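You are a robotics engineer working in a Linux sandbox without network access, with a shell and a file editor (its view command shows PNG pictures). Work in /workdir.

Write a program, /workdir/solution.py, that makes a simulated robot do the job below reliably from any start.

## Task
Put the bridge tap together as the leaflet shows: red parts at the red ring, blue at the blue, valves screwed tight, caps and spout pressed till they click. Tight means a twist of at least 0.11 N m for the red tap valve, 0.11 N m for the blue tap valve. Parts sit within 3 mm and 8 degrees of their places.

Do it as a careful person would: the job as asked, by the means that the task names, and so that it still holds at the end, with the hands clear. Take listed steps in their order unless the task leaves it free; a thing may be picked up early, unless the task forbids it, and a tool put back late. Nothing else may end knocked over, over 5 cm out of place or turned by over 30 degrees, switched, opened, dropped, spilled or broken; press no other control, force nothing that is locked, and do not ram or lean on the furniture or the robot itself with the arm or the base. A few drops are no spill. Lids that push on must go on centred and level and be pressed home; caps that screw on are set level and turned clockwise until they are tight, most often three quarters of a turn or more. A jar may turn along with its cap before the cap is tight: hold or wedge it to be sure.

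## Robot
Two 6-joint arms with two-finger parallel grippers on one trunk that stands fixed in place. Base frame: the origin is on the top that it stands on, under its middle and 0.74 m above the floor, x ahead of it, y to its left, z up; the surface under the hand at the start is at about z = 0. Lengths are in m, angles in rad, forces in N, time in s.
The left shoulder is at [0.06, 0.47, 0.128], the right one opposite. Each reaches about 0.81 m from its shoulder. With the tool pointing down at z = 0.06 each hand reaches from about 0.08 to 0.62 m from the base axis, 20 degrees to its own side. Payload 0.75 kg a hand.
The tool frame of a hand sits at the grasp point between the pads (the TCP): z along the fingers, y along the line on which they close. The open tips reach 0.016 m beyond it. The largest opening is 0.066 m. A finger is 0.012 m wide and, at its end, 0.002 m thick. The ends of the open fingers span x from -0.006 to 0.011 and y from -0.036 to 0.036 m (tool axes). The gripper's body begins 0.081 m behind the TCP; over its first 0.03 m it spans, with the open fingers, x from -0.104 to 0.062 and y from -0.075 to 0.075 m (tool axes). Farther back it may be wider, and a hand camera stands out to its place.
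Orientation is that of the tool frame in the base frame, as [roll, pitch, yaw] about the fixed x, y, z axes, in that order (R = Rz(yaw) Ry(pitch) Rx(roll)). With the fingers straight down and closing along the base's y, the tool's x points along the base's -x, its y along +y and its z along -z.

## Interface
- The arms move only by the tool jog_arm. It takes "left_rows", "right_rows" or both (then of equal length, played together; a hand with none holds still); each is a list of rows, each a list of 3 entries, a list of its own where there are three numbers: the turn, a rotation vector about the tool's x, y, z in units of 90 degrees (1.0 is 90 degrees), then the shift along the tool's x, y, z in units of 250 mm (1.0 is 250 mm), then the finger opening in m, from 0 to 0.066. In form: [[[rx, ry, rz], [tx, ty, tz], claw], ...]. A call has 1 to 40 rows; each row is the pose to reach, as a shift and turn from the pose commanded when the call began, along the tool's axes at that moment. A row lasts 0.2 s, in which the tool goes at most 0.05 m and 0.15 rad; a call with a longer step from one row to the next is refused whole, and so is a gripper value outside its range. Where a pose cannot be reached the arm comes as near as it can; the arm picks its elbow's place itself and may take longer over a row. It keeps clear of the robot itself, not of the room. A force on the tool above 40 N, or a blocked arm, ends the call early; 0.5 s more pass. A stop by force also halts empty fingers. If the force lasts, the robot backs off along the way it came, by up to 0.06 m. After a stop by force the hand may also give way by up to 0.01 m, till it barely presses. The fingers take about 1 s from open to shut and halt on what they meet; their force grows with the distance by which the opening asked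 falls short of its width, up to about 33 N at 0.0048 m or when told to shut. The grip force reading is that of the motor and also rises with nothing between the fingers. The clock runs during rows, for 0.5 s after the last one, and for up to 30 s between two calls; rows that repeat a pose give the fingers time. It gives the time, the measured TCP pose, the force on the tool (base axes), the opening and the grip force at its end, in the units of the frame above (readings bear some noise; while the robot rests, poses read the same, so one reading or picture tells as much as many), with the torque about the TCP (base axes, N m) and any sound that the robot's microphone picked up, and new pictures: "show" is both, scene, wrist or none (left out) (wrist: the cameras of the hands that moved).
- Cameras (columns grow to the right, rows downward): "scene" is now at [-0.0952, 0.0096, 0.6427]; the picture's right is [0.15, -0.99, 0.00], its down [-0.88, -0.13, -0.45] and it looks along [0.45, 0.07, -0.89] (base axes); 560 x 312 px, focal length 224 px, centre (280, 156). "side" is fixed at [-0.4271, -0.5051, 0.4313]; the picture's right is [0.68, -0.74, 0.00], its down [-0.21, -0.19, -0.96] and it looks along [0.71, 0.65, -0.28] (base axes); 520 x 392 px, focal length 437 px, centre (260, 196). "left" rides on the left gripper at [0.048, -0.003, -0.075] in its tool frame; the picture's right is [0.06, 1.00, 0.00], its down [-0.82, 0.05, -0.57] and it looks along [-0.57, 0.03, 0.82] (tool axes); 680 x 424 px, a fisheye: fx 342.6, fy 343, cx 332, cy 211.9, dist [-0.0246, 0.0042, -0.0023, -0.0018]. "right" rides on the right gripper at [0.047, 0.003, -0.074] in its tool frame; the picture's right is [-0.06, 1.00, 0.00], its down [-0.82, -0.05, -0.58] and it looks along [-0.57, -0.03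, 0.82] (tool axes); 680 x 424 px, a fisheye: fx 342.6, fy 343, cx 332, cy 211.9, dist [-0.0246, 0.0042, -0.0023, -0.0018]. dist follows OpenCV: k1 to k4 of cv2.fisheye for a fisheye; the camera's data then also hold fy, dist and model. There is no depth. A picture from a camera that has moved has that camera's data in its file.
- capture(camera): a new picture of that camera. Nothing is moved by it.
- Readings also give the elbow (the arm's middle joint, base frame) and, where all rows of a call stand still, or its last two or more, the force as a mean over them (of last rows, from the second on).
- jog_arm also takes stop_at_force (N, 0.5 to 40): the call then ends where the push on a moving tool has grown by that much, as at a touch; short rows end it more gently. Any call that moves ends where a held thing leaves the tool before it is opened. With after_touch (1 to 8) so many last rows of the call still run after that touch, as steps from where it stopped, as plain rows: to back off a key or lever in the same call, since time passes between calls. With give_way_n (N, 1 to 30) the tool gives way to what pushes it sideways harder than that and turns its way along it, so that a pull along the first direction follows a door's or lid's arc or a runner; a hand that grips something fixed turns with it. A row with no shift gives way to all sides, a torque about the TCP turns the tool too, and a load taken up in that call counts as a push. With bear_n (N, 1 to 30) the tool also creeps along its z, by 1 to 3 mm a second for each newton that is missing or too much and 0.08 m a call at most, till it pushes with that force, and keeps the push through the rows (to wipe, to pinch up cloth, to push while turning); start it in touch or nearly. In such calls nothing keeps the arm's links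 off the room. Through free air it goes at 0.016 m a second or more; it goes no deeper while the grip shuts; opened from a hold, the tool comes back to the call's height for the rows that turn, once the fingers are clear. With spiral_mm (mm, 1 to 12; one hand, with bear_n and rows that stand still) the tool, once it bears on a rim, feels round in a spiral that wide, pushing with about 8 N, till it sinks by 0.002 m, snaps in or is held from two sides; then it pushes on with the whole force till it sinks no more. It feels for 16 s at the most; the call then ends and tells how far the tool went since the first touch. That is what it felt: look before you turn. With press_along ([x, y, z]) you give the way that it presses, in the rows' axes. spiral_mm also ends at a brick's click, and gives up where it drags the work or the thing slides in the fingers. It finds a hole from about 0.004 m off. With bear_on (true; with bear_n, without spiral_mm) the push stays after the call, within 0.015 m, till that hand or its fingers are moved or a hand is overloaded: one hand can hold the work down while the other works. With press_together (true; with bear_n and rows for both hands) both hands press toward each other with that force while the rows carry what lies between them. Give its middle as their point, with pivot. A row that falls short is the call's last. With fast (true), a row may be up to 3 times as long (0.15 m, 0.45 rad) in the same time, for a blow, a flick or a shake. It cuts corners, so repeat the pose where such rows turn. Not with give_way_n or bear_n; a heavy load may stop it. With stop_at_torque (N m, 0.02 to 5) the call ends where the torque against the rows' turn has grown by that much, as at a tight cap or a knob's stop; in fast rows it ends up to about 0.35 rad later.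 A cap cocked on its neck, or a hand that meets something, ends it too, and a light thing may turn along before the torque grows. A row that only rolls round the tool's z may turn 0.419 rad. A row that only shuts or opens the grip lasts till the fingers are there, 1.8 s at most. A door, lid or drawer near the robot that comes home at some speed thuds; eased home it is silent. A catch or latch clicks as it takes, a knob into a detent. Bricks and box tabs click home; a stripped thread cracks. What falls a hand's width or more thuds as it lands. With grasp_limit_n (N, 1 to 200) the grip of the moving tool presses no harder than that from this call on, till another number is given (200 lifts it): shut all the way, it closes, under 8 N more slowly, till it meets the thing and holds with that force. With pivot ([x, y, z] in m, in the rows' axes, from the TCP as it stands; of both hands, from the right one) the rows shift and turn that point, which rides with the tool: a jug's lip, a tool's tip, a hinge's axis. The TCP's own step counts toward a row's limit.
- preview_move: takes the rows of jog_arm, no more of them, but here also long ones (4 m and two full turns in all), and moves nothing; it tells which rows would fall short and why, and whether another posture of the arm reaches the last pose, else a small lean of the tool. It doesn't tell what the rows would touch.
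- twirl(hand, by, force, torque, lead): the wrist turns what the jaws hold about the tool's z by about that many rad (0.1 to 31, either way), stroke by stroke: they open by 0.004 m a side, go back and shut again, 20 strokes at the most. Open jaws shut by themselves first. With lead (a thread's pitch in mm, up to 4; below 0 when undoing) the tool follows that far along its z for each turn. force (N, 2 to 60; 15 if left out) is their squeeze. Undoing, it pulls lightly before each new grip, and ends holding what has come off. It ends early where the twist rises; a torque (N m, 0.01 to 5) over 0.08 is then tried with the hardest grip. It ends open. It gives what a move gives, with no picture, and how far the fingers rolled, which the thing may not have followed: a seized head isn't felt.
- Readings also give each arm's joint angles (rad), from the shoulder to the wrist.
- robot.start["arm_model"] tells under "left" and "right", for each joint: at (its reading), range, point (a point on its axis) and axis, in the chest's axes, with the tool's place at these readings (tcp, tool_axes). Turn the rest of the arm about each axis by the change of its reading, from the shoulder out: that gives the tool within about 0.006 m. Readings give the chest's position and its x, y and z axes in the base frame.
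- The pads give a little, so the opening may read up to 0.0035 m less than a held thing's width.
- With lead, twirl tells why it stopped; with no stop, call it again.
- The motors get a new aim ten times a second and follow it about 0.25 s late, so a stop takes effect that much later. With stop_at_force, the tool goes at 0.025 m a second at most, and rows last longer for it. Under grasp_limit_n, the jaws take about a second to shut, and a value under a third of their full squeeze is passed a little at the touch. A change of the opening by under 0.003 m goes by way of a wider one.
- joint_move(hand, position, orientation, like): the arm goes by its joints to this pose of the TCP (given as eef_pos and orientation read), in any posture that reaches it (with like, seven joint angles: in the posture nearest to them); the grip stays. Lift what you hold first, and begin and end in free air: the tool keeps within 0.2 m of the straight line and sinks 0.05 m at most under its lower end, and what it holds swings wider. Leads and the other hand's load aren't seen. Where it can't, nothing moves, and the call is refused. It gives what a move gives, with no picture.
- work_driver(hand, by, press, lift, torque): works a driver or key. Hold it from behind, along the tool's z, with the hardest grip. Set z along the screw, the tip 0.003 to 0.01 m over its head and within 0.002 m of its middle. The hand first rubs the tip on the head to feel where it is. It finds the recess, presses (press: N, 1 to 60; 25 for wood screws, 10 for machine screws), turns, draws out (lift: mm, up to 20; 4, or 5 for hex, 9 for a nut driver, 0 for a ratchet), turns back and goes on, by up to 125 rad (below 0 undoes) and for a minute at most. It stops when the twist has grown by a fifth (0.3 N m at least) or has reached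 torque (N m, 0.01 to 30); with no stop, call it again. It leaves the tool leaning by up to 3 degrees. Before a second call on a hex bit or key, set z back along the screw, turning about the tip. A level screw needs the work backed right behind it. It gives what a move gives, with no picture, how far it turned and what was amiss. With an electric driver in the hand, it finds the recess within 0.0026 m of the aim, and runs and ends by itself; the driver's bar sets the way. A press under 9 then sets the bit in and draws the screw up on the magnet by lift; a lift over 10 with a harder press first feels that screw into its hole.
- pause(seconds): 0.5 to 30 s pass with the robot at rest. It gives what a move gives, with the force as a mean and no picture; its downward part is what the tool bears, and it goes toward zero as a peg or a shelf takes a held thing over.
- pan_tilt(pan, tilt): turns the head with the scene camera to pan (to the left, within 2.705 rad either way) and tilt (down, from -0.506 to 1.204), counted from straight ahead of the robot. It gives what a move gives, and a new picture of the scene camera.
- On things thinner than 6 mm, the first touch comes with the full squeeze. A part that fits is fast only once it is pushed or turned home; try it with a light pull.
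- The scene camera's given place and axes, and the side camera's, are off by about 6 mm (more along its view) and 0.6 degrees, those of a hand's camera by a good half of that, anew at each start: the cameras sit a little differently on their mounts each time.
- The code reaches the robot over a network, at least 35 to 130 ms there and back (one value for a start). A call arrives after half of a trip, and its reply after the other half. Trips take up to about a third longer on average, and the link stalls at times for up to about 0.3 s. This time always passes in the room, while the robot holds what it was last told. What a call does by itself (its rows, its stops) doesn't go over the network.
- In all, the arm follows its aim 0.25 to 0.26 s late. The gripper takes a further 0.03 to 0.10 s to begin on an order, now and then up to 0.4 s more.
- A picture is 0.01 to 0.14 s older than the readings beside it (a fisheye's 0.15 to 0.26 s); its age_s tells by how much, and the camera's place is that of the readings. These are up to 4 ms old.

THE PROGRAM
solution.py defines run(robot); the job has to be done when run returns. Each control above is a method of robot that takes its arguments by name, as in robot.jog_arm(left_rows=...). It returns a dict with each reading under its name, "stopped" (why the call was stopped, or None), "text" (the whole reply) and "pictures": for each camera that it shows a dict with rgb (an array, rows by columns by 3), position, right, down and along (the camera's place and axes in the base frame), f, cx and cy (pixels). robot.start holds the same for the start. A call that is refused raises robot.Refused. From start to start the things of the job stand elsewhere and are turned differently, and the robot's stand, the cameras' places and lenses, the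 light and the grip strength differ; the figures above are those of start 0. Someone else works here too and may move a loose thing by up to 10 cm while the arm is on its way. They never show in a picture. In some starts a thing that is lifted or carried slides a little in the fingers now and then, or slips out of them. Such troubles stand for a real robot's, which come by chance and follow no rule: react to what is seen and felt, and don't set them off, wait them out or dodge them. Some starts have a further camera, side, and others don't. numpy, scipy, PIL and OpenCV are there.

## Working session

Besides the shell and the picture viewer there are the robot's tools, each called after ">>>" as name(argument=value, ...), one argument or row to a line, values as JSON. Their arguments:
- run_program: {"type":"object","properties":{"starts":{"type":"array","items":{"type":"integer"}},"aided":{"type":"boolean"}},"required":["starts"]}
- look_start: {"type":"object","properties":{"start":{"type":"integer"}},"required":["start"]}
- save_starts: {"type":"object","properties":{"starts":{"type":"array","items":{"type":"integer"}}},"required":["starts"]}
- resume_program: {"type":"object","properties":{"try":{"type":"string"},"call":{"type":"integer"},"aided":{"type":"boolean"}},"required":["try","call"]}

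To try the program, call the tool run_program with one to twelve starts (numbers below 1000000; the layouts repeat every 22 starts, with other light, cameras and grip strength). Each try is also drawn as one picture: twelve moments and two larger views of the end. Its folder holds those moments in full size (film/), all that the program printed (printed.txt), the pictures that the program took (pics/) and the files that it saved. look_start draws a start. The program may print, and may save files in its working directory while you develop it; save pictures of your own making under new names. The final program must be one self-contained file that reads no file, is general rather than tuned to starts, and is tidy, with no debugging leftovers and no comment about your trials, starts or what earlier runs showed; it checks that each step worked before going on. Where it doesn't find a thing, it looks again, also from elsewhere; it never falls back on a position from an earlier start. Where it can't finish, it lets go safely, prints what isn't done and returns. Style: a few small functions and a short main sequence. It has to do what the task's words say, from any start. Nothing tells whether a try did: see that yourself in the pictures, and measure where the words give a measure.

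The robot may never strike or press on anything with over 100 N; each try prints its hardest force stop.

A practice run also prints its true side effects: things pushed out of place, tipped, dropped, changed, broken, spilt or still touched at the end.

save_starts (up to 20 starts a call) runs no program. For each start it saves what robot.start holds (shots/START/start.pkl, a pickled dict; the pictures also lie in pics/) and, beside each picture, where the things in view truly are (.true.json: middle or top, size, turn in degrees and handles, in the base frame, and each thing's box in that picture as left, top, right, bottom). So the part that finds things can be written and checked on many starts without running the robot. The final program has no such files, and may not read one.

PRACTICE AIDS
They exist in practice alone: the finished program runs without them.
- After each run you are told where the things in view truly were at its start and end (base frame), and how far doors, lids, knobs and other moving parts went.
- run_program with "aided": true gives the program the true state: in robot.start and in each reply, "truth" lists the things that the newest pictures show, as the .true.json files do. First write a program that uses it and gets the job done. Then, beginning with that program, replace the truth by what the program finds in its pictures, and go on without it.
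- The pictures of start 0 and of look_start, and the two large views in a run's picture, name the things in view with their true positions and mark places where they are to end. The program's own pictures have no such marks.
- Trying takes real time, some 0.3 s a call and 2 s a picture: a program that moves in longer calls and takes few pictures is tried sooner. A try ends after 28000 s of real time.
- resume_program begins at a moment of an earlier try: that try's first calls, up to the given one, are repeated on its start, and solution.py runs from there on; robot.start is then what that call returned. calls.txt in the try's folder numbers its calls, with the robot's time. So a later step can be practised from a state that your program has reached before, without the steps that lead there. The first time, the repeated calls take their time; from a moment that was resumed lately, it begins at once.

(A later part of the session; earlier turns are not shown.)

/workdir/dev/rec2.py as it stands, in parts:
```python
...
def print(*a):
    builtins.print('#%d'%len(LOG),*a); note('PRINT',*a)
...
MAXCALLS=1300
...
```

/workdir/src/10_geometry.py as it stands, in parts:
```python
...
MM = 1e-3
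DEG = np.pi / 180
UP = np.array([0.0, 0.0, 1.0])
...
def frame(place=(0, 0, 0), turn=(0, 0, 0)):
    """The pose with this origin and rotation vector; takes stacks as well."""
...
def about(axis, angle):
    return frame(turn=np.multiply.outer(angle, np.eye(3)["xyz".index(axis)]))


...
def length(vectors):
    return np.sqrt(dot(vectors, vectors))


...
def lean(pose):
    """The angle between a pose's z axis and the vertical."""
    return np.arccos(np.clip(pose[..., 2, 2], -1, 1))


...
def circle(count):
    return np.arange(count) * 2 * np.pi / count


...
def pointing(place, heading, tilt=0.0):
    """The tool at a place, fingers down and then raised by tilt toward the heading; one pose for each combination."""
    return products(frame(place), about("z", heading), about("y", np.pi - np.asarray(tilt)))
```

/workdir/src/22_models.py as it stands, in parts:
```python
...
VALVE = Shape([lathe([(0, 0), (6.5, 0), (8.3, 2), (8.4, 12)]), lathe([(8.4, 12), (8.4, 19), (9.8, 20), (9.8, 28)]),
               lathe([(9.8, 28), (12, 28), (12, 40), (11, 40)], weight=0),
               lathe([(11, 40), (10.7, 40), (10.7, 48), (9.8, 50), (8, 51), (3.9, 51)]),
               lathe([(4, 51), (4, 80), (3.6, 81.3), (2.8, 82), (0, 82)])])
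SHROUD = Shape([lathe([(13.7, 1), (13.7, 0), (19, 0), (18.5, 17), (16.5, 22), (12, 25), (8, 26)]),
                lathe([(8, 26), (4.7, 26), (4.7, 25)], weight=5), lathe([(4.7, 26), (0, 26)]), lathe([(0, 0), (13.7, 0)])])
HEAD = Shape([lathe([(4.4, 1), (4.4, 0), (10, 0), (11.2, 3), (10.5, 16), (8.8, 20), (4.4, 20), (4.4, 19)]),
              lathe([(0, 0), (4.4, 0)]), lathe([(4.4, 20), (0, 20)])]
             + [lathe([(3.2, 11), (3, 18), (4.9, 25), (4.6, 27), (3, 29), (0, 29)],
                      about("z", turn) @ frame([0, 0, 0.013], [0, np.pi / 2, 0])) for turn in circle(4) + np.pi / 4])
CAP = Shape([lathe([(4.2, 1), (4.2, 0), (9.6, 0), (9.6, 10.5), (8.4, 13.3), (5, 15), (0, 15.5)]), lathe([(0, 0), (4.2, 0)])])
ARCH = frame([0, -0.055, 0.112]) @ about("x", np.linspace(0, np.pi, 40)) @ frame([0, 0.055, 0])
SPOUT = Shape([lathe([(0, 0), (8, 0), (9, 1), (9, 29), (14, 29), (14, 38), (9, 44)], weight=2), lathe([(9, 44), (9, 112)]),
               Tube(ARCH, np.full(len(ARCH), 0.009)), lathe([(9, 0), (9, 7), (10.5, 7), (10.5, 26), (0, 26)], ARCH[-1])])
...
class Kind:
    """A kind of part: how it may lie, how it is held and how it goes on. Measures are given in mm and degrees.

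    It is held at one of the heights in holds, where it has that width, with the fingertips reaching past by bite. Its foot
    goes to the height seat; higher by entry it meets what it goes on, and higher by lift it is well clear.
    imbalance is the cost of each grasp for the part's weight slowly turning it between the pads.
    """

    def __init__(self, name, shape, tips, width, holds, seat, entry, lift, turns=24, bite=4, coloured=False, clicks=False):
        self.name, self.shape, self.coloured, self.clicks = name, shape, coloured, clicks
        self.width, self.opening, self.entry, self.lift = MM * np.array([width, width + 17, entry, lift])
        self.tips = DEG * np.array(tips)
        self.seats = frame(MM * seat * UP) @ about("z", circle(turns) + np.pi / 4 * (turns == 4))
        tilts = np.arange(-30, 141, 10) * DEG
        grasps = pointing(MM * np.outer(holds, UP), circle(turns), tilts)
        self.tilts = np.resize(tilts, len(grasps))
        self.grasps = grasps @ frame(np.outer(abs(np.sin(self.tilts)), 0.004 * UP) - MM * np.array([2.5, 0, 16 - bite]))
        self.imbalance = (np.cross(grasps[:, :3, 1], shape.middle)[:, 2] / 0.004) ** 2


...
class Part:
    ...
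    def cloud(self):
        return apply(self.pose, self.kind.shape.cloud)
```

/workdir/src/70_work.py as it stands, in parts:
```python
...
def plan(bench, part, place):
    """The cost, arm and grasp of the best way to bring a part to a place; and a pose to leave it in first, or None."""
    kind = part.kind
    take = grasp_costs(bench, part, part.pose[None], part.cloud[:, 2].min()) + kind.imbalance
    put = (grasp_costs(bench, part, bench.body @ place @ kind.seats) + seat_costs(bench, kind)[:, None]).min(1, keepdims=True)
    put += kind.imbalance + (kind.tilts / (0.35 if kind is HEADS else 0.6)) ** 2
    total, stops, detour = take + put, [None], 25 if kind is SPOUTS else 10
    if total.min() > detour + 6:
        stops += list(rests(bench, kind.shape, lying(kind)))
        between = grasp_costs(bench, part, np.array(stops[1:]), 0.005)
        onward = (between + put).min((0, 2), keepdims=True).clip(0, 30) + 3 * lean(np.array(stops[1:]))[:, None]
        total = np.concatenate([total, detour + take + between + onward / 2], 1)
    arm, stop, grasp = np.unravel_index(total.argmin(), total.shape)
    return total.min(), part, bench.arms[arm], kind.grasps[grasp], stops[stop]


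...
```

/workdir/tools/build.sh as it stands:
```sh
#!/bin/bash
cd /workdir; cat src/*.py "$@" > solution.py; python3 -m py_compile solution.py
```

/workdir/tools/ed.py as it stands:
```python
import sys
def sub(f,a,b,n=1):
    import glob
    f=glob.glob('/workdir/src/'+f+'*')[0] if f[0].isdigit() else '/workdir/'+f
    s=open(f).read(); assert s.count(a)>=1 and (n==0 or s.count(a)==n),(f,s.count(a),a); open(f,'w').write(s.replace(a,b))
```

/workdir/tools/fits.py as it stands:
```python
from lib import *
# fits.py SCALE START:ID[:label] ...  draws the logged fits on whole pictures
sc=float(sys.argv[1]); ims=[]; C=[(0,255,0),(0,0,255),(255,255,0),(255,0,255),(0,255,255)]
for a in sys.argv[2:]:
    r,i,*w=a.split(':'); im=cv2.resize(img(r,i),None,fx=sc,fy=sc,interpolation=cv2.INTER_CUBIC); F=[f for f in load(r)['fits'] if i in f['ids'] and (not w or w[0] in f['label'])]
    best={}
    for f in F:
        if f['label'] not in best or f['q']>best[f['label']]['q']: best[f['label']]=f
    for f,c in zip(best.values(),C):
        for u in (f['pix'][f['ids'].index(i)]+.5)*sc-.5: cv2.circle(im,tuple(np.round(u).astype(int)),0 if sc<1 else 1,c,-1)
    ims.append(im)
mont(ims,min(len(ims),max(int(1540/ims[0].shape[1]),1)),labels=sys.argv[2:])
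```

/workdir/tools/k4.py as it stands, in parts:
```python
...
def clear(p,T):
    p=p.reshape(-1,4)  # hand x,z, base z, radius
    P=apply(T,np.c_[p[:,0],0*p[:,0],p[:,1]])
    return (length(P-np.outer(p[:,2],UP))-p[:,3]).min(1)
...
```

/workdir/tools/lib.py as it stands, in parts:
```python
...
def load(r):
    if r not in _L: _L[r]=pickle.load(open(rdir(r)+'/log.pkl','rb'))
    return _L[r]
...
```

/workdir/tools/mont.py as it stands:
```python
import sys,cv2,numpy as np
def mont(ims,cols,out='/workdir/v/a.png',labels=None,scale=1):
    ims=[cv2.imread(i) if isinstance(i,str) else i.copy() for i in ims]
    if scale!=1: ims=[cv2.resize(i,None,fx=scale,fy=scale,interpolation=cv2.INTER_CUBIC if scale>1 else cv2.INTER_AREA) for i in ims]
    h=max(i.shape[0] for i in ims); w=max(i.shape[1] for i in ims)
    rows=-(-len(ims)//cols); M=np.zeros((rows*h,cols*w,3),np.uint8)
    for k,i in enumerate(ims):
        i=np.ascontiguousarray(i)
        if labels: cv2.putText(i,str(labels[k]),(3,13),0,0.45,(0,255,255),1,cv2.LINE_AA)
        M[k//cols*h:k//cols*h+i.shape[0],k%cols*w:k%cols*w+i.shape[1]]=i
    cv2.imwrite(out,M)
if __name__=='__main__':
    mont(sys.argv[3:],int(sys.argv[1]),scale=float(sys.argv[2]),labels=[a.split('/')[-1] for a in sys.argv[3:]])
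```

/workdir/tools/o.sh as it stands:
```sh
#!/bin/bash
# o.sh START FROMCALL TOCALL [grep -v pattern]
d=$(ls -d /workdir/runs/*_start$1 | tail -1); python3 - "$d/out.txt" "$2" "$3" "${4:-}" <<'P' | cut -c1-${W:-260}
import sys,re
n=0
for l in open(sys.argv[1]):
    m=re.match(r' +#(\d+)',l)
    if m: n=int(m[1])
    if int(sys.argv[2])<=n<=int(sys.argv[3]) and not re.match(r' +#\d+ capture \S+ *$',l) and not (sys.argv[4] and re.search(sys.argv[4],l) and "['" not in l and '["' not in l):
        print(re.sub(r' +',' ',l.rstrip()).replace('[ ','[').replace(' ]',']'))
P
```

```bash
cd /workdir/tools; cat > s1.py <<'E'
from lib import *
for r in sys.argv[2:]:
    L=load(r)['log']; n=0; print('==',r); last=None
    for i,(name,k,o) in enumerate(L):
        for t in o.get('truth') or []:
            if 'spout' in t['name'] and t['foot_top_z'][0]>0.02 or 'spout' in t['name'] and n:
                h=min(('left','right'),key=lambda h:length(np.array(o[h+'_eef_pos'])-t['centre']))
                if n<int(sys.argv[1]) and o.get('pictures'): print(i,'t%.0f'%o['time_s'],t['centre'],'yaw',t['yaw'],'tilt',t['tilt'],t['foot_top_z'],'w%.1f'%(o[h+'_grip_width']*1e3),o[h+'_gripper_force'],'rel',((np.array(t['centre'])-o[h+'_eef_pos'])*1e3).round()); n+=1
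E
python3 s1.py 7 023_start44 023_start45 023_start47 023_start64; sed -n 12,18p ../dev/e9.py | cut -c1-220; ls -d ../runs/009* ../runs/01[0-2]*; grep -l "PECK spout" ../runs/*/out.txt ../runs/*/printed.txt
```

```text
== 023_start44
    g=pointing(0.068*UP,np.pi,0.9)@frame([-0.0025,0,-0.006]) if far else pointing(0.112*UP,-np.pi/2,0)@frame([-0.0025,0,0])
    R.swing(above(R,origin(P),0.3))
    for a in (2.6,3.4):
        R.swing(P@pointing(0.1*UP,a,0.4)@frame([0.03,0,-0.2])); P=record(Fit(R.look(),SPOUT,P,(5,5,2,.3,.3,3)),'spout').pose
    R.swing(above(R,origin(P),0.3)); R.swing(P@g@frame([0,0,-0.11])); 
    P=record(Fit(R.look(),SPOUT,P,(3,3,2,.5,.5,2)),'spout').pose
    R.line(P@g@frame([0,0,-0.03])); R.line(P@g); R.grip(0); R.look(); tr(r,'spout')
../runs/009_start22
../runs/010_start0
../runs/011_start0
../runs/012_start0
../runs/017_start0/out.txt
../runs/017_start20/out.txt
../runs/018_start14/out.txt
../runs/018_start20/out.txtTraceback (most recent call last):
  File "/workdir/tools/s1.py", line 7, in <module>
    h=min(('left','right'),key=lambda h:length(np.array(o[h+'_eef_pos'])-t['centre']))
  File "/workdir/tools/s1.py", line 7, in <lambda>
    h=min(('left','right'),key=lambda h:length(np.array(o[h+'_eef_pos'])-t['centre']))
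                                                        ~^^^^^^^^^^^^^^
KeyError: 'left_eef_pos'
```

```bash
cd /workdir/tools; cat > s1.py <<'E'
from lib import *
for r in sys.argv[2:]:
    L=load(r); L=L['log'] if isinstance(L,dict) else L; n=0; print('==',r); last={}
    for i,(name,k,o) in enumerate(L):
        last={**last,**o}
        for t in o.get('truth') or []:
            if 'spout' in t['name'] and (t['foot_top_z'][0]>0.02 or n):
                o=last; h=min(('left','right'),key=lambda h:length(np.array(o[h+'_eef_pos'])-t['centre']))
                if n<int(sys.argv[1]) and o.get('pictures'): print(i,'t%.0f'%o['time_s'],t['centre'],'yaw',t['yaw'],'tilt',t['tilt'],t['foot_top_z'],'w%.1f'%(o[h+'_grip_width']*1e3),o[h+'_gripper_force'],'rel',((np.array(t['centre'])-o[h+'_eef_pos'])*1e3).round()); n+=1
E
python3 s1.py 6 023_start44 023_start45 023_start47 023_start64 017_start0 017_start20 018_start14 018_start20
```

```text
== 023_start44
400 t945 [0.326, -0.291, 0.143] yaw -86.0 tilt 1 [0.055, 0.232] w17.2 25.1 rel [-51.  -6.  10.]
402 t951 [0.109, 0.021, 0.217] yaw -86.0 tilt 2 [0.128, 0.307] w17.2 25.2 rel [-53.  -3.  16.]
422 t985 [0.107, 0.024, 0.212] yaw -86.0 tilt 10 [0.118, 0.306] w17.2 25.3 rel [-56.   0.  10.]
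444 t1022 [0.11, 0.017, 0.188] yaw -86.0 tilt 16 [0.092, 0.284] w17.2 25.0 rel [-57.   2.   7.]
490 t1096 [0.127, -0.01, 0.152] yaw -156.0 tilt 95 [0.098, 0.207] w17.2 24.4 rel [-48.  -9. -30.]
== 023_start45
390 t883 [0.33, -0.372, 0.12] yaw -100.0 tilt 1 [0.032, 0.209] w17.2 33.7 rel [-50.   8. -31.]
392 t889 [0.279, -0.021, 0.179] yaw -168.0 tilt 2 [0.089, 0.27] w17.2 33.2 rel [-11.  52. -33.]
432 t953 [0.283, -0.053, 0.168] yaw -168.0 tilt 21 [0.061, 0.274] w17.2 33.1 rel [-12.  44. -50.]
489 t1044 [0.285, -0.054, 0.169] yaw -166.0 tilt 22 [0.062, 0.276] w17.2 32.7 rel [-12.  44. -51.]
546 t1134 [0.288, -0.075, 0.174] yaw -169.0 tilt 21 [0.068, 0.28] w17.2 32.6 rel [-12.  47. -50.]
603 t1224 [0.287, -0.068, 0.171] yaw -168.0 tilt 23 [0.064, 0.278] w17.2 32.9 rel [-12.  45. -52.]
== 023_start47
387 t901 [0.292, -0.262, 0.141] yaw -85.0 tilt 0 [0.053, 0.23] w16.6 32.6 rel [-53.   7.  13.]
389 t906 [0.233, -0.01, 0.194] yaw -2.0 tilt 4 [0.105, 0.282] w13.7 33.2 rel [-17. -45.  16.]
432 t977 [0.251, -0.007, 0.201] yaw 6.0 tilt 42 [0.122, 0.28] w12.3 33.0 rel [  2. -42.  23.]
489 t1070 [0.254, -0.003, 0.192] yaw 57.0 tilt 84 [0.162, 0.221] w11.4 33.0 rel [  6. -42.  16.]
499 t1093 [0.217, -0.216, 0.021] yaw -105.0 tilt 92 [0.003, 0.038] w65.7 0.0 rel [  40.   47. -104.]
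501 t1099 [0.217, -0.216, 0.021] yaw -105.0 tilt 92 [0.003, 0.038] w65.7 0.0 rel [ -50.   14. -112.]
== 023_start64
419 t967 [0.304, -0.337, 0.143] yaw -93.0 tilt 1 [0.055, 0.231] w17.3 21.3 rel [-50.  -0.  -3.]
421 t974 [0.235, 0.033, 0.201] yaw 174.0 tilt 0 [0.113, 0.289] w17.3 20.7 rel [ 8. 47. -4.]
445 t1010 [0.236, 0.032, 0.189] yaw 174.0 tilt 10 [0.091, 0.287] w17.3 21.4 rel [  9.  48. -12.]
491 t1082 [0.235, 0.027, 0.176] yaw 175.0 tilt 41 [0.065, 0.287] w17.3 20.6 rel [  9.  53. -27.]
548 t1172 [0.224, -0.003, 0.155] yaw 179.0 tilt 79 [0.072, 0.239] w14.1 20.6 rel [ -0.  30. -47.]
605 t1262 [0.21, -0.003, 0.161] yaw -179.0 tilt 91 [0.092, 0.231] w12.3 21.5 rel [-12.  19. -41.]
== 017_start0
45 t89 [0.327, -0.292, 0.211] yaw -86.0 tilt 1 [0.122, 0.3] w17.1 32.8 rel [-53.  -4.  -9.]
48 t95 [0.093, 0.04, 0.19] yaw -87.0 tilt 5 [0.101, 0.279] w14.3 33.0 rel [-54.  -7.  -5.]
50 t100 [0.093, 0.039, 0.188] yaw -87.0 tilt 5 [0.099, 0.278] w14.3 33.3 rel [-54.  -8.  -5.]
52 t104 [0.093, 0.039, 0.187] yaw -87.0 tilt 5 [0.098, 0.277] w14.1 32.9 rel [-54.  -7.  -5.]
86 t157 [0.093, 0.039, 0.168] yaw -86.0 tilt 12 [0.078, 0.257] w14.1 33.0 rel [-53.  -9.  -4.]
99 t175 [0.092, 0.048, 0.158] yaw -86.0 tilt 22 [0.071, 0.245] w14.0 32.9 rel [-52. -10.  -5.]
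== 017_start20
45 t89 [0.304, -0.335, 0.211] yaw -92.0 tilt 1 [0.123, 0.299] w17.0 32.7 rel [-48.  -1. -20.]
48 t95 [0.234, 0.019, 0.196] yaw 177.0 tilt 1 [0.107, 0.285] w17.0 32.9 rel [  6.  46. -21.]
50 t100 [0.225, 0.021, 0.197] yaw 179.0 tilt 1 [0.108, 0.286] w17.0 33.1 rel [  5.  46. -21.]
52 t104 [0.217, 0.01, 0.189] yaw -168.0 tilt 5 [0.096, 0.282] w17.4 33.5 rel [ -9.  39. -27.]
82 t150 [0.222, 0.009, 0.161] yaw -170.0 tilt 11 [0.061, 0.26] w17.0 33.2 rel [ -6.  38. -32.]
95 t168 [0.221, 0.014, 0.139] yaw -171.0 tilt 20 [0.033, 0.246] w17.0 32.9 rel [ -6.  37. -28.]
== 018_start14
34 t59 [0.31, -0.23, 0.201] yaw -88.0 tilt 4 [0.112, 0.29] w17.2 26.5 rel [-59.   4.  -3.]
38 t66 [0.168, 0.057, 0.184] yaw -107.0 tilt 2 [0.094, 0.273] w17.2 26.5 rel [-60.  28.  11.]
40 t69 [0.183, 0.102, 0.184] yaw -108.0 tilt 4 [0.095, 0.273] w17.2 26.2 rel [-62.  28.  11.]
49 t82 [0.185, 0.104, 0.181] yaw -107.0 tilt 2 [0.093, 0.27] w17.2 25.8 rel [-62.  28.  10.]
58 t95 [0.183, 0.102, 0.181] yaw -107.0 tilt 2 [0.092, 0.269] w17.2 25.9 rel [-62.  28.  11.]
71 t113 [0.185, 0.105, 0.158] yaw -104.0 tilt 2 [0.069, 0.246] w17.2 26.1 rel [-65.  28.  12.]
== 018_start20
34 t63 [0.307, -0.336, 0.212] yaw -92.0 tilt 1 [0.123, 0.3] w17.0 32.6 rel [-48.  -1. -20.]
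38 t70 [0.256, 0.034, 0.195] yaw 159.0 tilt 6 [0.101, 0.289] w17.0 33.7 rel [ 21.  42. -25.]
40 t73 [0.248, 0.017, 0.194] yaw 160.0 tilt 2 [0.105, 0.284] w17.0 33.2 rel [ 21.  44. -22.]
49 t85 [0.251, 0.02, 0.195] yaw 160.0 tilt 1 [0.106, 0.284] w17.0 32.6 rel [ 21.  44. -21.]
56 t95 [0.249, 0.02, 0.194] yaw 160.0 tilt 2 [0.104, 0.285] w17.0 32.8 rel [ 21.  44. -22.]
65 t108 [0.252, 0.016, 0.193] yaw 160.0 tilt 2 [0.103, 0.283] w17.0 33.7 rel [ 21.  44. -22.]
```

```bash
cd /workdir/tools; cp -r ../src ../old/src_024; python3 - <<'E'
from ed import sub
s=open('../src/22_models.py').read()
a=s.index('    It is held at one of the heights'); b=s.index('KINDS = ')
new='''    It is held across the z axis of the pose hold, where it has that width, with the fingertips reaching past by bite. Its
    foot goes to the height seat; higher by entry it meets what it goes on, and higher by lift it is well clear.
    """

    def __init__(self, name, shape, tips, width, hold, seat, entry, lift, turns=24, bite=4, coloured=False, clicks=False):
        self.name, self.shape, self.coloured, self.clicks = name, shape, coloured, clicks
        self.width, self.opening, self.entry, self.lift = MM * np.array([width, width + 17, entry, lift])
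        self.tips = DEG * np.array(tips)
        self.seats = level(seat) @ about("z", circle(turns) + np.pi / 4 * (turns == 4))
        grasps = pointing((0, 0, 0), circle(turns), np.arange(-30, 151, 10) * DEG)
        self.grasps = hold @ grasps @ frame(np.outer(np.sin(lean(grasps)), 0.004 * UP) - MM * np.array([2.5, 0, 16 - bite]))
        self.tilts = np.pi - lean(self.grasps)


def level(height):
    return frame(MM * height * UP)


BALANCE = ARCH[16]  # right over the spout's centre of mass: held anywhere else, its weight turns it between the pads
VALVES = Kind("valve", VALVE, tips=(0, 90), width=22.5, hold=level(37), seat=-22, entry=22, lift=42, coloured=True)
SHROUDS = Kind("shroud", SHROUD, tips=(0, 25, 90, 180), width=38, hold=level(12), seat=0, entry=30, lift=68)
HEADS = Kind("cross head", HEAD, tips=(0, 28, 180), width=29, hold=level(10), seat=26, entry=28, lift=42, turns=4)
CAPS = Kind("cap", CAP, tips=(0, 90, 137, 180), width=19, hold=level(8.5), seat=46, entry=8, lift=23, coloured=True, clicks=True)
SPOUTS = Kind("spout", SPOUT, tips=(0, -90, 90), width=18, hold=BALANCE, seat=-25, entry=25, lift=50, bite=12, clicks=True)
'''
open('../src/22_models.py','w').write(s[:a]+new+s[b:])
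sub('70',"part.cloud[:, 2].min()) + kind.imbalance","part.cloud[:, 2].min())")
sub('70',"put += kind.imbalance + (kind.tilts","put += (kind.tilts")
E
cat g1.py; export OMP_NUM_THREADS=1; time python3 g1.py 'range(22)' s
```

```text
from lib import *
import time
from multiprocessing import Pool
def truth(s):
    T={}
    for f in glob.glob(f'/workdir/shots/{s}/pics/*.true.json')+glob.glob(f'/workdir/shots/{s+22}/pics/*.true.json'):
        for t in json.load(open(f))['things']:
            if 'size' in t and not any(k[0]==t['name'] and length(np.subtract(k[1],t['centre']))<.045 for k in T): T[(t['name'],tuple(t['centre']))]=t
    return list(T.values())
def make(s):
    class R: start=pickle.load(open(f'/workdir/shots/{s}/start.pkl','rb'))
    B=Bench(R); rng=np.random.default_rng(s)
    for t in truth(s):
        n=t['name']; c=np.array(t['centre']); y=t['yaw']*DEG
        if 'body' in n: B.state[18:]=*c[:2],y
        elif 'board' in n and t['size'][2]<.05: B.fixtures[BOARD]=on_table(*c[:2],y)
        elif 'leaflet' in n: B.walls=apply(on_table(*c[:2],y),lattice((-.21,-.096,0),(.42,-.06,.27),.012))
        elif 'spout' in n: P=frame([*c[:2],.014],y*UP)@frame([0,.0535,0]); B.fixtures[STAND]=P; B.parts.append(Part(SPOUTS,'grey',P))
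        else:
            for k,K in (('tap valve',VALVES),('shroud',SHROUDS),('head',HEADS),('index',CAPS)):
                if k in n:
                    b=rng.uniform(0,6.3); P=frame(c,b*UP)@about('y',t['tilt']*DEG)@about('z',(y-b+np.pi/4)*(K is HEADS))@frame(-K.shape.middle)
                    B.parts.append(Part(K,n.split()[0] if K.coloured else 'grey',P))
    return B
def work(s):
    B=make(s); out=[]; t0=time.time()
    for K,col,pl in STEPS:
        ps=[p for p in B.parts if p.kind is K and p.colour in(col,'grey')]
        if not ps: out.append('-'); continue
        p=ps[0]
        for _ in range(3*(K is SPOUTS or len(sys.argv)<3)):
            c,p,a,g,rest=min((plan(B,p,pl) for p in ps),key=lambda w:w[0])
            out.append('%s%s%.0f/t%.0f'%(K.name[0] if K is not HEADS else 'h',a.name[0].upper(),c,K.tilts[np.abs(K.grasps-g).sum((1,2)).argmin()]/DEG)+('z%.0faz%.0f'%(g[2,3]*1e3,bearing(g[:,1])/DEG-90) if K is SPOUTS else '')+('>%.0f@%.0f'%(lean(rest)/DEG,bearing((inverse(B.body)@rest)[:,0])/DEG) if rest is not None else ''))
            if rest is None: break
            p.pose=rest
        if K is SPOUTS:
            B.parts.remove(p); a.load=Part(K,'grey',inverse(g)); seat=best_seat(B,a,pl); a.load=None; B.parts.append(p); p.pose=raised(B.body@seat,.004); out.append('yaw%.0f'%(bearing(seat[:,0])/DEG))
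            for _ in range(3):
                ang=difference(B.body@pl,p.pose)[5]
                if abs(ang)<.01: break
                sh=np.linspace(0,1,9); c=np.maximum.accumulate(grasp_costs(B,p,p.pose@about('z',sh*ang)),1)+((sh<1)*(28-20*sh))[:,None]+(K.tilts/.6)**2
                i,st,gi=np.unravel_index(c.argmin(),c.shape); g=K.grasps[gi]; out.append('adj%s%.0f/t%.0fz%.0faz%.0f:%.1f'%('LR'[i],c.min(),K.tilts[gi]/DEG,g[2,3]*1e3,bearing(g[:,1])/DEG-90,sh[st])); p.pose=p.pose@about('z',sh[st]*ang)
        p.pose=B.body@raised(pl@K.seats[0],-.006*(K is VALVES)); B.mount((K,col),p)
    print(s,*out,'%.0fs'%(time.time()-t0),flush=True)
if __name__=='__main__':
    with Pool(2) as p: p.map(work,eval(sys.argv[1]),1)
0 sR10/t30z166az-94 yaw0 - - 13s
1 sR3/t26z166az-90 yaw0 - - 18s
2 sR3/t44z168az90 yaw0 - - 15s
3 sR3/t34z165az-90 yaw0 - - 18s
4 sR8/t59z165az-116 yaw0 - - 15s
5 sR2/t20z165az-94 yaw0 - - 12s
6 sR3/t27z165az-94 yaw0 - - 14s
7 sR4/t34z166az-81 yaw0 - - 21s
8 sR7/t26z166az-90 yaw0 - - 17s
9 sR11/t44z168az90 yaw90 adjR2/t30z165az-99:1.0 - - 22s
10 sR3/t44z168az90 yaw0 - - 17s
11 sR6/t46z165az-106 yaw0 - - 18s
12 sR4/t31z165az-81 yaw0 - - 17s
14 sR8/t54z167az-99 yaw0 - - 18s
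13 sR5/t27z165az-94 yaw0 - - 20s
15 sR5/t43z165az-106 yaw0 - - 14s
16 sR3/t34z165az-90 yaw0 - - 14s
18 sR7/t30z166az-94 yaw0 - - 13s
17 sL9/t57z165az-64 yaw0 - - 18s
19 sR3/t34z165az-90 yaw0 - - 16s
20 sR2/t26z166az-90 yaw0 - - 12s
21 sR3/t22z166az-86 yaw0 - - 7s
real	2m59.220s
user	5m28.082s
sys	0m2.130s
```

```bash
cd /workdir; cat > dev/x24.py <<'E'
FROM=('023_start64',412); MAXCALLS=130
E
tools/build.sh dev/rec2.py dev/res.py dev/x24.py
```

```text
(no output)
```

>>> resume_program(
  try="023_start64",
  call=412,
  aided=true,
)

```text
start 64: the program ran to its end; ended at 1306 s after 130 calls; force stops 0; side effects: none; picture: runs/025_start64/film.png
truly, at the start (base frame, m): bridge tap body middle [0.23, -0.033, 0.047], turned 176.0 degrees; valve shroud middle [0.205, 0.357, 0.022], turned 130.0 degrees; cross head middle [0.087, 0.331, 0.01], turned 119.0 degrees; valve shroud middle [0.26, 0.106, 0.013], turned -108.0 degrees; cross head middle [0.163, 0.115, 0.01], turned -155.0 degrees; red tap valve middle [0.306, 0.424, 0.05], turned -77.0 degrees; red index cap middle [0.174, -0.2, 0.017], turned -33.0 degrees; blue tap valve middle [0.318, 0.275, 0.052], turned -16.0 degrees; blue index cap middle [0.412, -0.111, 0.008], turned -116.0 degrees; swan neck spout middle [0.304, -0.337, 0.102], turned -92.0 degrees; bridge tap parts board middle [0.275, 0.325, 0.021], turned -90.0 degrees; bridge tap leaflet middle [0.577, -0.015, 0.133], turned -84.0 degrees; bridge tap parts board middle [0.264, -0.295, 0.05], turned -92.0 degrees
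truly, at the end (base frame, m): bridge tap body middle [0.228, -0.037, 0.047], turned 174.0 degrees; valve shroud middle [0.302, -0.046, 0.099], turned -53.0 degrees; cross head middle [0.302, -0.046, 0.122], turned 85.0 degrees; valve shroud middle [0.153, -0.031, 0.099], turned -114.0 degrees; cross head middle [0.153, -0.03, 0.122], turned -96.0 degrees; red index cap middle [0.302, -0.045, 0.14], turned -57.0 degrees; blue index cap middle [0.153, -0.03, 0.14], turned -139.0 degrees; swan neck spout middle [0.232, 0.016, 0.157], turned 176.0 degrees; bridge tap parts board middle [0.264, -0.295, 0.05], turned -92.0 degrees; bridge tap leaflet middle [0.577, -0.015, 0.133], turned -84.0 degrees; bridge tap parts board middle [0.275, 0.325, 0.021], turned -90.0 degrees
truly, parts that move: brown spares box tuck flap turns from 90 (shut) to 0 (open) degrees: -0 at the start, -0 to -0 on the way, -0 at the end; brown spares box left lid wing turns from 90 (shut) to 0 (open) degrees: 0 at the start, 0 to 0 on the way, 0 at the end; brown spares box lid turns from 90 (shut) to 0 (open) degrees: -0 at the start, -0 to -0 on the way, -0 at the end
me}_rows": rows}, **options)
                 ~~~~~~~~~~~~~~~~~~^^^^^^^^^^^^^^^^^^^^^^^^^^^^^^^^^^^^^^^^^^
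  File "solution.py", line 1458, in g
    if len(LOG)>MAXCALLS: raise RuntimeError('too many calls')
                          ^^^^^^^^^^^^^^^^^^^^^^^^^^^^^^^^^^^^
RuntimeError: too many calls
```

```bash
cd /workdir; W=190 tools/o.sh 64 0 60 'views_of_tap'
```

```text
== install middle spout @0
 PLAN cost 2.4 right False cpu 6
== take_hold right spout [355.8 -340.3 13.2] lean 0.4@171 yaw -92.2 grasp z166 az-90 tilt26
 #1 t957 joint r 0 [325.7 -74.6 231.7] lag [0.5 0.2 0.4] F [5.5 7. 2.4] Tz 0.07 w65.9
 #2 t960 r 11 [334.6 -338.2 224.9] lag [0.1 1.1 1.1] F [12.9 4.7 1.7] Tz -0.09 w35.0
 fit take_hold SPOUT R1 q0.51 [352.9 -341.8 10.1] lean 0.7@178 yaw -93.3 chg [1.6 -2.9 -3.] [0.3 0.1 -1.1] TRUE d[-5.4 -1.7 -4.7] yaw -92.0 tilt 0 z 0.014
 #4 t962 r 5 [319.3 -339.9 199.7] lag [-0.3 -0.1 1.6] F [13.3 4.4 2.8] Tz 0.11 w35.0
 #5 t964 r 6 [309.8 -340.1 175.2] lag [0.9 -0.9 -0.3] F [11.6 4.2 1.6] Tz 0.07 w35.0
 #6 t965 r 1 [309.3 -339.1 175.3] lag [0.4 0.1 -0.2] F [10.6 4.2 1.8] Tz 0.03 w14.6
 #7 t968 r 11 [309.4 -339.4 223.6] lag [0.5 -0.1 -1.9] F [2. -0.1 -8.3] Tz -0.05 w14.6
== thread_on
 #8 t973 r 22 [227.8 6.8 283.] lag [-0.4 -0.7 -2.] F [1. 1.4 3.2] Tz 0.06 w14.4
== watch
 #9 t974 joint l 0 [316.3 469.6 309.] lag [0. -0. 0.2] F [2.2 0.4 0.5] Tz 0.0 w65.9
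 #10 t978 l 17 [140.1 81.9 229.6] lag [-1.5 1.8 -1.3] F [-0.5 -0.4 5.9] Tz 0.16 w65.9
 #12 t987 l 25 [308. 82.4 230.] lag [0.9 2.4 -0.9] F [0.8 0.3 5.1] Tz -0.24 w65.9
 fit watch SPOUT L1 L2 q0.42 [-1.9 0.4 113.3] lean 0.8@-69 yaw -0.2 chg [-0.1 -1.7 5.] [0.6 0.2 -0.] TRUE d[2.1 0.6 -2.5] yaw 175.0 tilt 2 z 0.113
 fit watch SPOUT L1 L2 q0.43 [-2.3 0.3 113.5] lean 1.2@-61 yaw -0.6 chg [-0.8 -1.6 5.4] [1. 0.5 0.2] TRUE d[2.6 1.1 -2.6] yaw 175.0 tilt 2 z 0.113
 #14 t991 r 6 [225.9 5.1 268.4] lag [-0.5 0. -3.] F [6.7 17.8 6.2] Tz 0.01 w14.4
 #15 t992 r 5 [226.4 4.8 267.1] lag [-0.1 -0.3 -1.3] F [6.5 18. 5.] Tz 0.0 w14.4
 #16 t994 r 5 [226.5 4.8 264.] lag [0. -0.3 -1.4] F [8.2 17.6 5.7] Tz 0.02 w14.4
 #17 t995 r 5 [226.3 4.6 260.4] lag [-0.2 -0.5 -2.] F [7.3 17.6 5.2] Tz 0.03 w14.4
 #18 t997 r 5 [226.8 4.1 257.4] lag [0.3 -1. -2.] F [6.9 17.3 5.6] Tz 0.03 w14.4
 #19 t998 r 4 [226.7 3.8 257.3] lag [0.2 -1.3 0.9] F [7.1 17.2 6.5] Tz 0.06 w14.4
 #20 t1000 r 5 [226.9 4. 257.2] lag [0.4 -1. 3.8] F [6.6 15.7 8.1] Tz 0.03 w14.4
== watch
 #21 t1010 l 24 [141.8 80.8 228.3] lag [0.1 1.1 -2.6] F [0.1 3.2 1.4] Tz 0.1 w65.9
 #23 t1018 l 24 [321.8 98.4 257.5] lag [0.6 -0.6 1.] F [-5.3 3.4 -0.9] Tz 0.05 w65.9
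 fit watch SPOUT L3 L4 q0.38 [-0.3 2. 91.3] lean 0.7@103 yaw 1.6 chg [0.6 0.6 -5.6] [-1. -0.8 -1.6] TRUE d[0.2 1. -1.2] yaw 175.0 tilt 1 z 0.092
 fit watch SPOUT L3 L4 q0.40 [-0.3 8.1 88.6] lean 1.9@-95 yaw -7.9 chg [1.3 -6. -0.9] [3.3 1.6 6.9] TRUE d[8.7 -2.5 -6.4] yaw 175.0 tilt 1 z 0.092
 #25 t1021 r 7 [227.5 4.9 277.4] lag [1. -0.1 -1.] F [-4.5 -12.9 -8.2] Tz -0.01 w14.4
== watch
 #26 t1030 l 24 [140.1 80.9 229.2] lag [-1.8 1.2 -1.7] F [-1.1 -0.2 4.8] Tz 0.18 w65.9
 #28 t1038 l 24 [308.7 81.7 230.1] lag [1.3 2. -0.8] F [1.4 -0.4 4.7] Tz -0.21 w65.9
 fit watch SPOUT L5 L6 q0.42 [-2.2 1. 112.6] lean 0.9@-69 yaw 1.3 chg [-3.7 -0.4 1.9] [0.5 1.6 0.3] TRUE d[1. 1.1 -1.3] yaw 176.0 tilt 1 z 0.112
 fit watch SPOUT L5 L6 q0.41 [-2.1 0.7 112.6] lean 1.0@-69 yaw 1.2 chg [-4.3 -0.3 2.2] [0.6 1.7 0.3] TRUE d[1.1 1.6 -1.3] yaw 176.0 tilt 1 z 0.112
 #30 t1041 r 5 [227.3 3.7 265.5] lag [0.4 -1. -1.1] F [7.1 17. 4.1] Tz 0.0 w14.4
 #31 t1042 r 4 [227.5 4. 263.7] lag [0.6 -0.7 0.1] F [4.1 7.9 -0.6] Tz -0.02 w14.4
 #32 t1044 r 4 [227.4 3.6 261.1] lag [0.5 -1.1 0.5] F [6.2 15.9 5.6] Tz 0.07 w14.4
 #33 t1045 r 4 [227.3 3.3 257.5] lag [0.5 -1.4 -0.1] F [7.1 13.9 3.2] Tz 0.0 w14.4
 #34 t1046 r 4 [227.3 3.7 257.3] lag [0.5 -1. 2.7] F [5.6 15.6 6.] Tz 0.03 w14.4
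 #35 t1048 r 4 [227.4 4.3 257.2] lag [0.6 -0.3 5.6] F [5.4 15.1 8.3] Tz 0.01 w14.4
 #36 t1049 r 6 [227.9 5.1 272.6] lag [1.1 0.4 -1.] F [-4. -10.8 -8.] Tz -0.03 w14.4
== watch
 #37 t1058 l 25 [155.2 60.8 204.7] lag [-1. 0.5 -0.7] F [-1.1 -0.4 5.2] Tz 0.13 w65.9
 #39 t1068 l 28 [305.8 78.6 171.8] lag [0.5 2. -1.6] F [0.8 0.3 3.9] Tz -0.3 w65.9
 fit watch SPOUT L7 L8 q0.41 [-0.3 1.5 106.6] lean 1.1@-86 yaw 0.6 chg [0.5 1. 1.3] [-0.1 0.8 -0.6] TRUE d[0.1 1.2 -3.5] yaw 174.0 tilt 1 z 0.107
 fit watch SPOUT L7 L8 q0.41 [-0.3 1.4 106.6] lean 1.1@-84 yaw 0.5 chg [0.2 1. 1.4] [-0.1 0.9 -0.5] TRUE d[0.2 1.4 -3.5] yaw 174.0 tilt 1 z 0.107
 #41 t1071 r 4 [227.3 3.9 266.1] lag [0.7 0.1 -1.8] F [6.8 17.2 4.9] Tz 0.09 w14.4
 #42 t1072 r 5 [226.9 3.5 264.4] lag [0.3 -0.3 -0.5] F [6.6 16.7 4.9] Tz 0.06 w14.4
 #43 t1074 r 4 [226.6 2.6 262.3] lag [0.1 -1.2 0.4] F [6.7 13.6 2.9] Tz 0.04 w14.4
 #44 t1075 r 5 [226.9 3.2 259.] lag [0.4 -0.5 0.1] F [6.1 15.4 5.3] Tz 0.04 w14.4
 #45 t1077 r 5 [226.9 3.2 257.2] lag [0.4 -0.5 1.3] F [6.2 15.3 5.] Tz 0.05 w14.4
 #46 t1078 r 4 [226.7 3.2 257.2] lag [0.1 -0.5 4.2] F [6.1 14.6 6.6] Tz 0.02 w14.4
 #47 t1080 r 5 [226.7 3.9 257.1] lag [0.1 0.2 7.1] F [5.8 15.2 6.9] Tz 0.01 w14.4
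 #48 t1081 r 4 [226.5 3.5 257.1] lag [-0.1 -0.2 8.2] F [5.7 13.7 7.9] Tz 0.05 w14.4
 #49 t1083 r 7 [227.2 4.2 275.3] lag [0.6 0.4 0.4] F [-5.5 -13.2 -9.3] Tz -0.01 w14.4
== watch
 #50 t1092 l 27 [142.1 80.8 230.5] lag [-0.1 1.3 -0.4] F [-0.9 -0.9 4.9] Tz 0.18 w65.9
 #52 t1101 l 27 [305.3 77.7 171.4] lag [-0.2 1.1 -2.] F [1.9 -2. 3.3] Tz -0.28 w65.9
 fit watch SPOUT L9 L10 q0.41 [0.7 0.9 111.1] lean 1.1@-96 yaw -1.0 chg [-2.1 -1.3 -0.9] [0.3 0.9 1.] TRUE d[1. 0.7 -2.] yaw 174.0 tilt 1 z 0.111
 fit watch SPOUT L9 L10 q0.41 [0.7 1. 111.2] lean 1.2@-95 yaw -1.2 chg [-2.4 -1.4 -0.7] [0.5 1.1 1.2] TRUE d[1.1 0.8 -2.1] yaw 174.0 tilt 1 z 0.111
 #54 t1104 r 5 [227.6 2. 265.9] lag [0.2 0.1 -0.2] F [6.3 17.7 5.2] Tz 0.01 w14.4
 #55 t1105 r 5 [227.8 1.5 262.1] lag [0.4 -0.4 -1.] F [7.3 16.4 5.7] Tz -0.02 w14.4
 #56 t1107 r 5 [228. 1.7 260.1] lag [0.6 -0.2 0.] F [6.7 15.5 4.6] Tz 0.01 w14.4
 #57 t1108 r 4 [227.8 1.6 257.2] lag [0.4 -0.3 0.1] F [7.3 16.2 5.1] Tz 0.06 w14.4
 #58 t1109 r 4 [227.1 1.1 257.2] lag [-0.2 -0.8 3.1] F [6.4 15.4 5.2] Tz 0.01 w14.4
 #59 t1111 r 4 [227.6 2. 257.1] lag [0.3 0.2 6.] F [6.4 14.5 7.2] Tz 0.04 w14.4
 #60 t1112 r 5 [227.4 2.1 257.] lag [0. 0.3 9.8] F [5.6 14.2 9.2] Tz 0.03 w14.4
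```

```bash
cd /workdir; W=170 tools/o.sh 64 61 130 'views_of_tap| l 2[0-9] | r [45] '; cd tools; python3 fits.py 1 64:L5:watch 64:L6:watch 64:L7:watch 64:L8:watch
```

```text
 #61 t1114 r 7 [227.5 2.5 273.5] lag [0.1 0.6 0.4] F [-6.3 -12.7 -9.] Tz -0.04 w14.4
== watch
 fit watch SPOUT L11 L12 q0.42 [-0.3 3.9 110.3] lean 1.8@-98 yaw -0.6 chg [-0.6 -0.8 -0.3] [0.2 1.5 0.7] TRUE d[1.6 1.6 -2.4] yaw 175.0 tilt 1 z 0.109
 fit watch SPOUT L11 L12 q0.43 [-0.1 9. 112.6] lean 2.8@-102 yaw 0.3 chg [0.6 -0.8 -2.8] [-0.5 2.4 0.] TRUE d[0.6 -1.9 -1.1] yaw 175.0 tilt 1 z 0.109
 #73 t1148 r 7 [225.1 0.9 273.5] lag [-0.4 0.4 0.9] F [-5.6 -12.6 -9.3] Tz 0.0 w14.4
== watch
 fit watch SPOUT L13 L14 q0.42 [0. 5. 110.4] lean 1.4@-89 yaw 0.6 chg [0.1 -0.4 -0.4] [-0.2 1.4 -0.2] TRUE d[1.6 1.3 -1.1] yaw 176.0 tilt 1 z 0.109
 fit watch SPOUT L13 L14 q0.40 [0.2 3.8 109.7] lean 1.3@-89 yaw 0.3 chg [-0.3 -0.5 0.5] [-0.1 1.2 0.1] TRUE d[1.8 2.3 -1.6] yaw 176.0 tilt 1 z 0.109
 #85 t1179 r 7 [224.7 3.7 273.1] lag [-0.6 0.6 0.8] F [-5.3 -12.4 -8.2] Tz -0.05 w14.4
== watch
 fit watch SPOUT L15 L16 q0.43 [1.9 3.8 110.1] lean 2.2@-93 yaw -0.5 chg [-0.2 0.1 0.5] [0.2 1.6 0.4] TRUE d[2.1 0.6 -2.] yaw 175.0 tilt 1 z 0.108
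 fit watch SPOUT L15 L16 q0.42 [1.9 3.7 110.] lean 2.2@-92 yaw -0.6 chg [-0.3 0. 0.8] [0.3 1.6 0.5] TRUE d[2.2 0.7 -2.2] yaw 175.0 tilt 1 z 0.108
 #97 t1212 r 7 [227.2 0.5 277.1] lag [0.9 -0.5 4.5] F [-5.3 -11.8 -9.1] Tz -0.07 w14.4
== watch
 fit watch SPOUT L17 L18 q0.41 [-1.1 4. 113.3] lean 0.9@-71 yaw 0.4 chg [0.7 1.5 -0.4] [-0.2 0.9 -0.6] TRUE d[0.5 0.4 -2.6] yaw 175.0 tilt 1 z 0.114
 fit watch SPOUT L17 L18 q0.41 [-1.2 3.8 113.2] lean 0.9@-69 yaw 0.5 chg [0.8 1.6 -0.5] [-0.2 0.8 -0.7] TRUE d[0.4 0.4 -2.6] yaw 175.0 tilt 1 z 0.114
== watch
 fit watch SPOUT L19 L20 q0.44 [0.3 3.3 110.1] lean 0.8@-125 yaw -0.5 chg [0.3 -1.3 -2.2] [-0.1 0.1 0.5] TRUE d[2.1 1.6 -1.6] yaw 175.0 tilt 0 z 0.111
 fit watch SPOUT L19 L20 q0.44 [0.3 3.4 110.1] lean 0.8@-125 yaw -0.5 chg [0.3 -1.4 -2.2] [-0.1 0.1 0.5] TRUE d[2.2 1.6 -1.6] yaw 175.0 tilt 0 z 0.111
== watch
 fit watch SPOUT L21 L22 q0.35 [-0.4 4.2 86.1] lean 1.5@-66 yaw 1.7 chg [-0.7 1.8 0.3] [-0.6 1.3 -1.6] TRUE d[0.2 -0.9 -0.3] yaw 175.0 tilt 2 z 0.083
 fit watch SPOUT L21 L22 q0.32 [0.1 -2. 79.9] lean 3.3@61 yaw -10.3 chg [6.2 -2.8 -0.3] [6.7 -3.2 7.8] TRUE d[9. -3.1 -2.4] yaw 175.0 tilt 2 z 0.083
 #124 t1297 r 5 [227.3 5.5 231.9] lag [1.4 2.9 6.9] F [-1.3 -2.2 -0.1] Tz -0.04 w14.4 ['heard: snap']
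 #125 t1298 r 1 [225.8 4.9 228.9] lag [-0. 2.2 3.9] F [1.4 0.9 3.9] Tz -0.08 w30.4
 #126 t1300 r 8 [224. -23.6 269.4] lag [0.6 -0.4 -0.8] F [1.2 2.1 -6.3] Tz -0.07 w30.4
== measure
 #127 t1302 r 6 [198.3 -120.8 231.] lag [0.6 -0.9 -0.3] F [5.1 10.4 4.] Tz 0.02 w65.9
 #129 t1306 r 14 [320.9 -104.6 204.3] lag [0.9 -1.1 -1.] F [-12.1 -7.7 -3.8] Tz -0.19 w65.9
 fit measure SPOUT R2 R3 q0.44 [-0.6 -0.1 67.3] lean 0.7@57 yaw 0.7 chg [-0.6 -0.1 -1.9] [-0.6 0.4 -0.9] TRUE d[0.8 -0.7 -1.3] yaw 176.0 tilt 0 z 0.069
 fit measure SPOUT R2 R3 q0.46 [-1.5 0.2 67.4] lean 0.8@30 yaw 0.7 chg [-1.5 0.2 -1.8] [-0.4 0.7 -0.9] TRUE d[1.1 -0.8 -1.3] yaw 176.0 tilt 0 z 0.069
== install blue cross head @130
== measure
Traceback (most recent call last):
 File "solution.py", line 1524, in run
 try: main(r)
 ~~~~^^^
 File "solution.py", line 1548, in main
 for step in STEPS[len(bench.mounted):]: install(bench,*step)
 ~~~~~~~^^^^^^^^^^^^^
 File "solution.py", line 1507, in g
 note('==',name,show(*a) if show else ''); return f(*a,**k)
 ~^^^^^^^^
 File "solution.py", line 1389, in install
 seat, miss = measure(bench, part, seats)
 ~~~~~~~^^^^^^^^^^^^^^^^^^^^
 File "solution.py", line 1507, in g
 note('==',name,show(*a) if show else ''); return f(*a,**k)
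 ~^^^^^^^^
 File "solution.py", line 1371, in measure
 views = bench.look_twice(arm, origin(bench.body @ spot), *stance)
 File "solution.py", line 929, in look_twice
 first = self.look_at(arm, place, (), *stance)
 File "solution.py", line 925, in look_at
 self.travel(arm, poses[costs.argmin()])
 ~~~~~~~~~~~^^^^^^^^^^^^^^^^^^^^^^^^^^^^
 File "solution.py", line 910, in travel
 self.go(arm, arm.solve(pose))
 ~~~~~~~^^^^^^^^^^^^^^^^^^^^^^
 File "solution.py", line 896, in go
 arrived = arm.follow(self.route(arm, joints))
 File "solution.py", line 709, in follow
 self.reply = self.robot.jog_arm(**{f"{self.name}_rows": rows}, **options)
 ~~~~~~~~~~~~~~~~~~^^^^^^^^^^^^^^^^^^^^^^^^^^^^^^^^^^^^^^^^^^
 File "solution.py", line 1458, in g
 if len(LOG)>MAXCALLS: raise RuntimeError('too many calls')
 ^^^^^^^^^^^^^^^^^^^^^^^^^^^^^^^^^^^^
RuntimeError: too many calls

cpu 96.532186307
```

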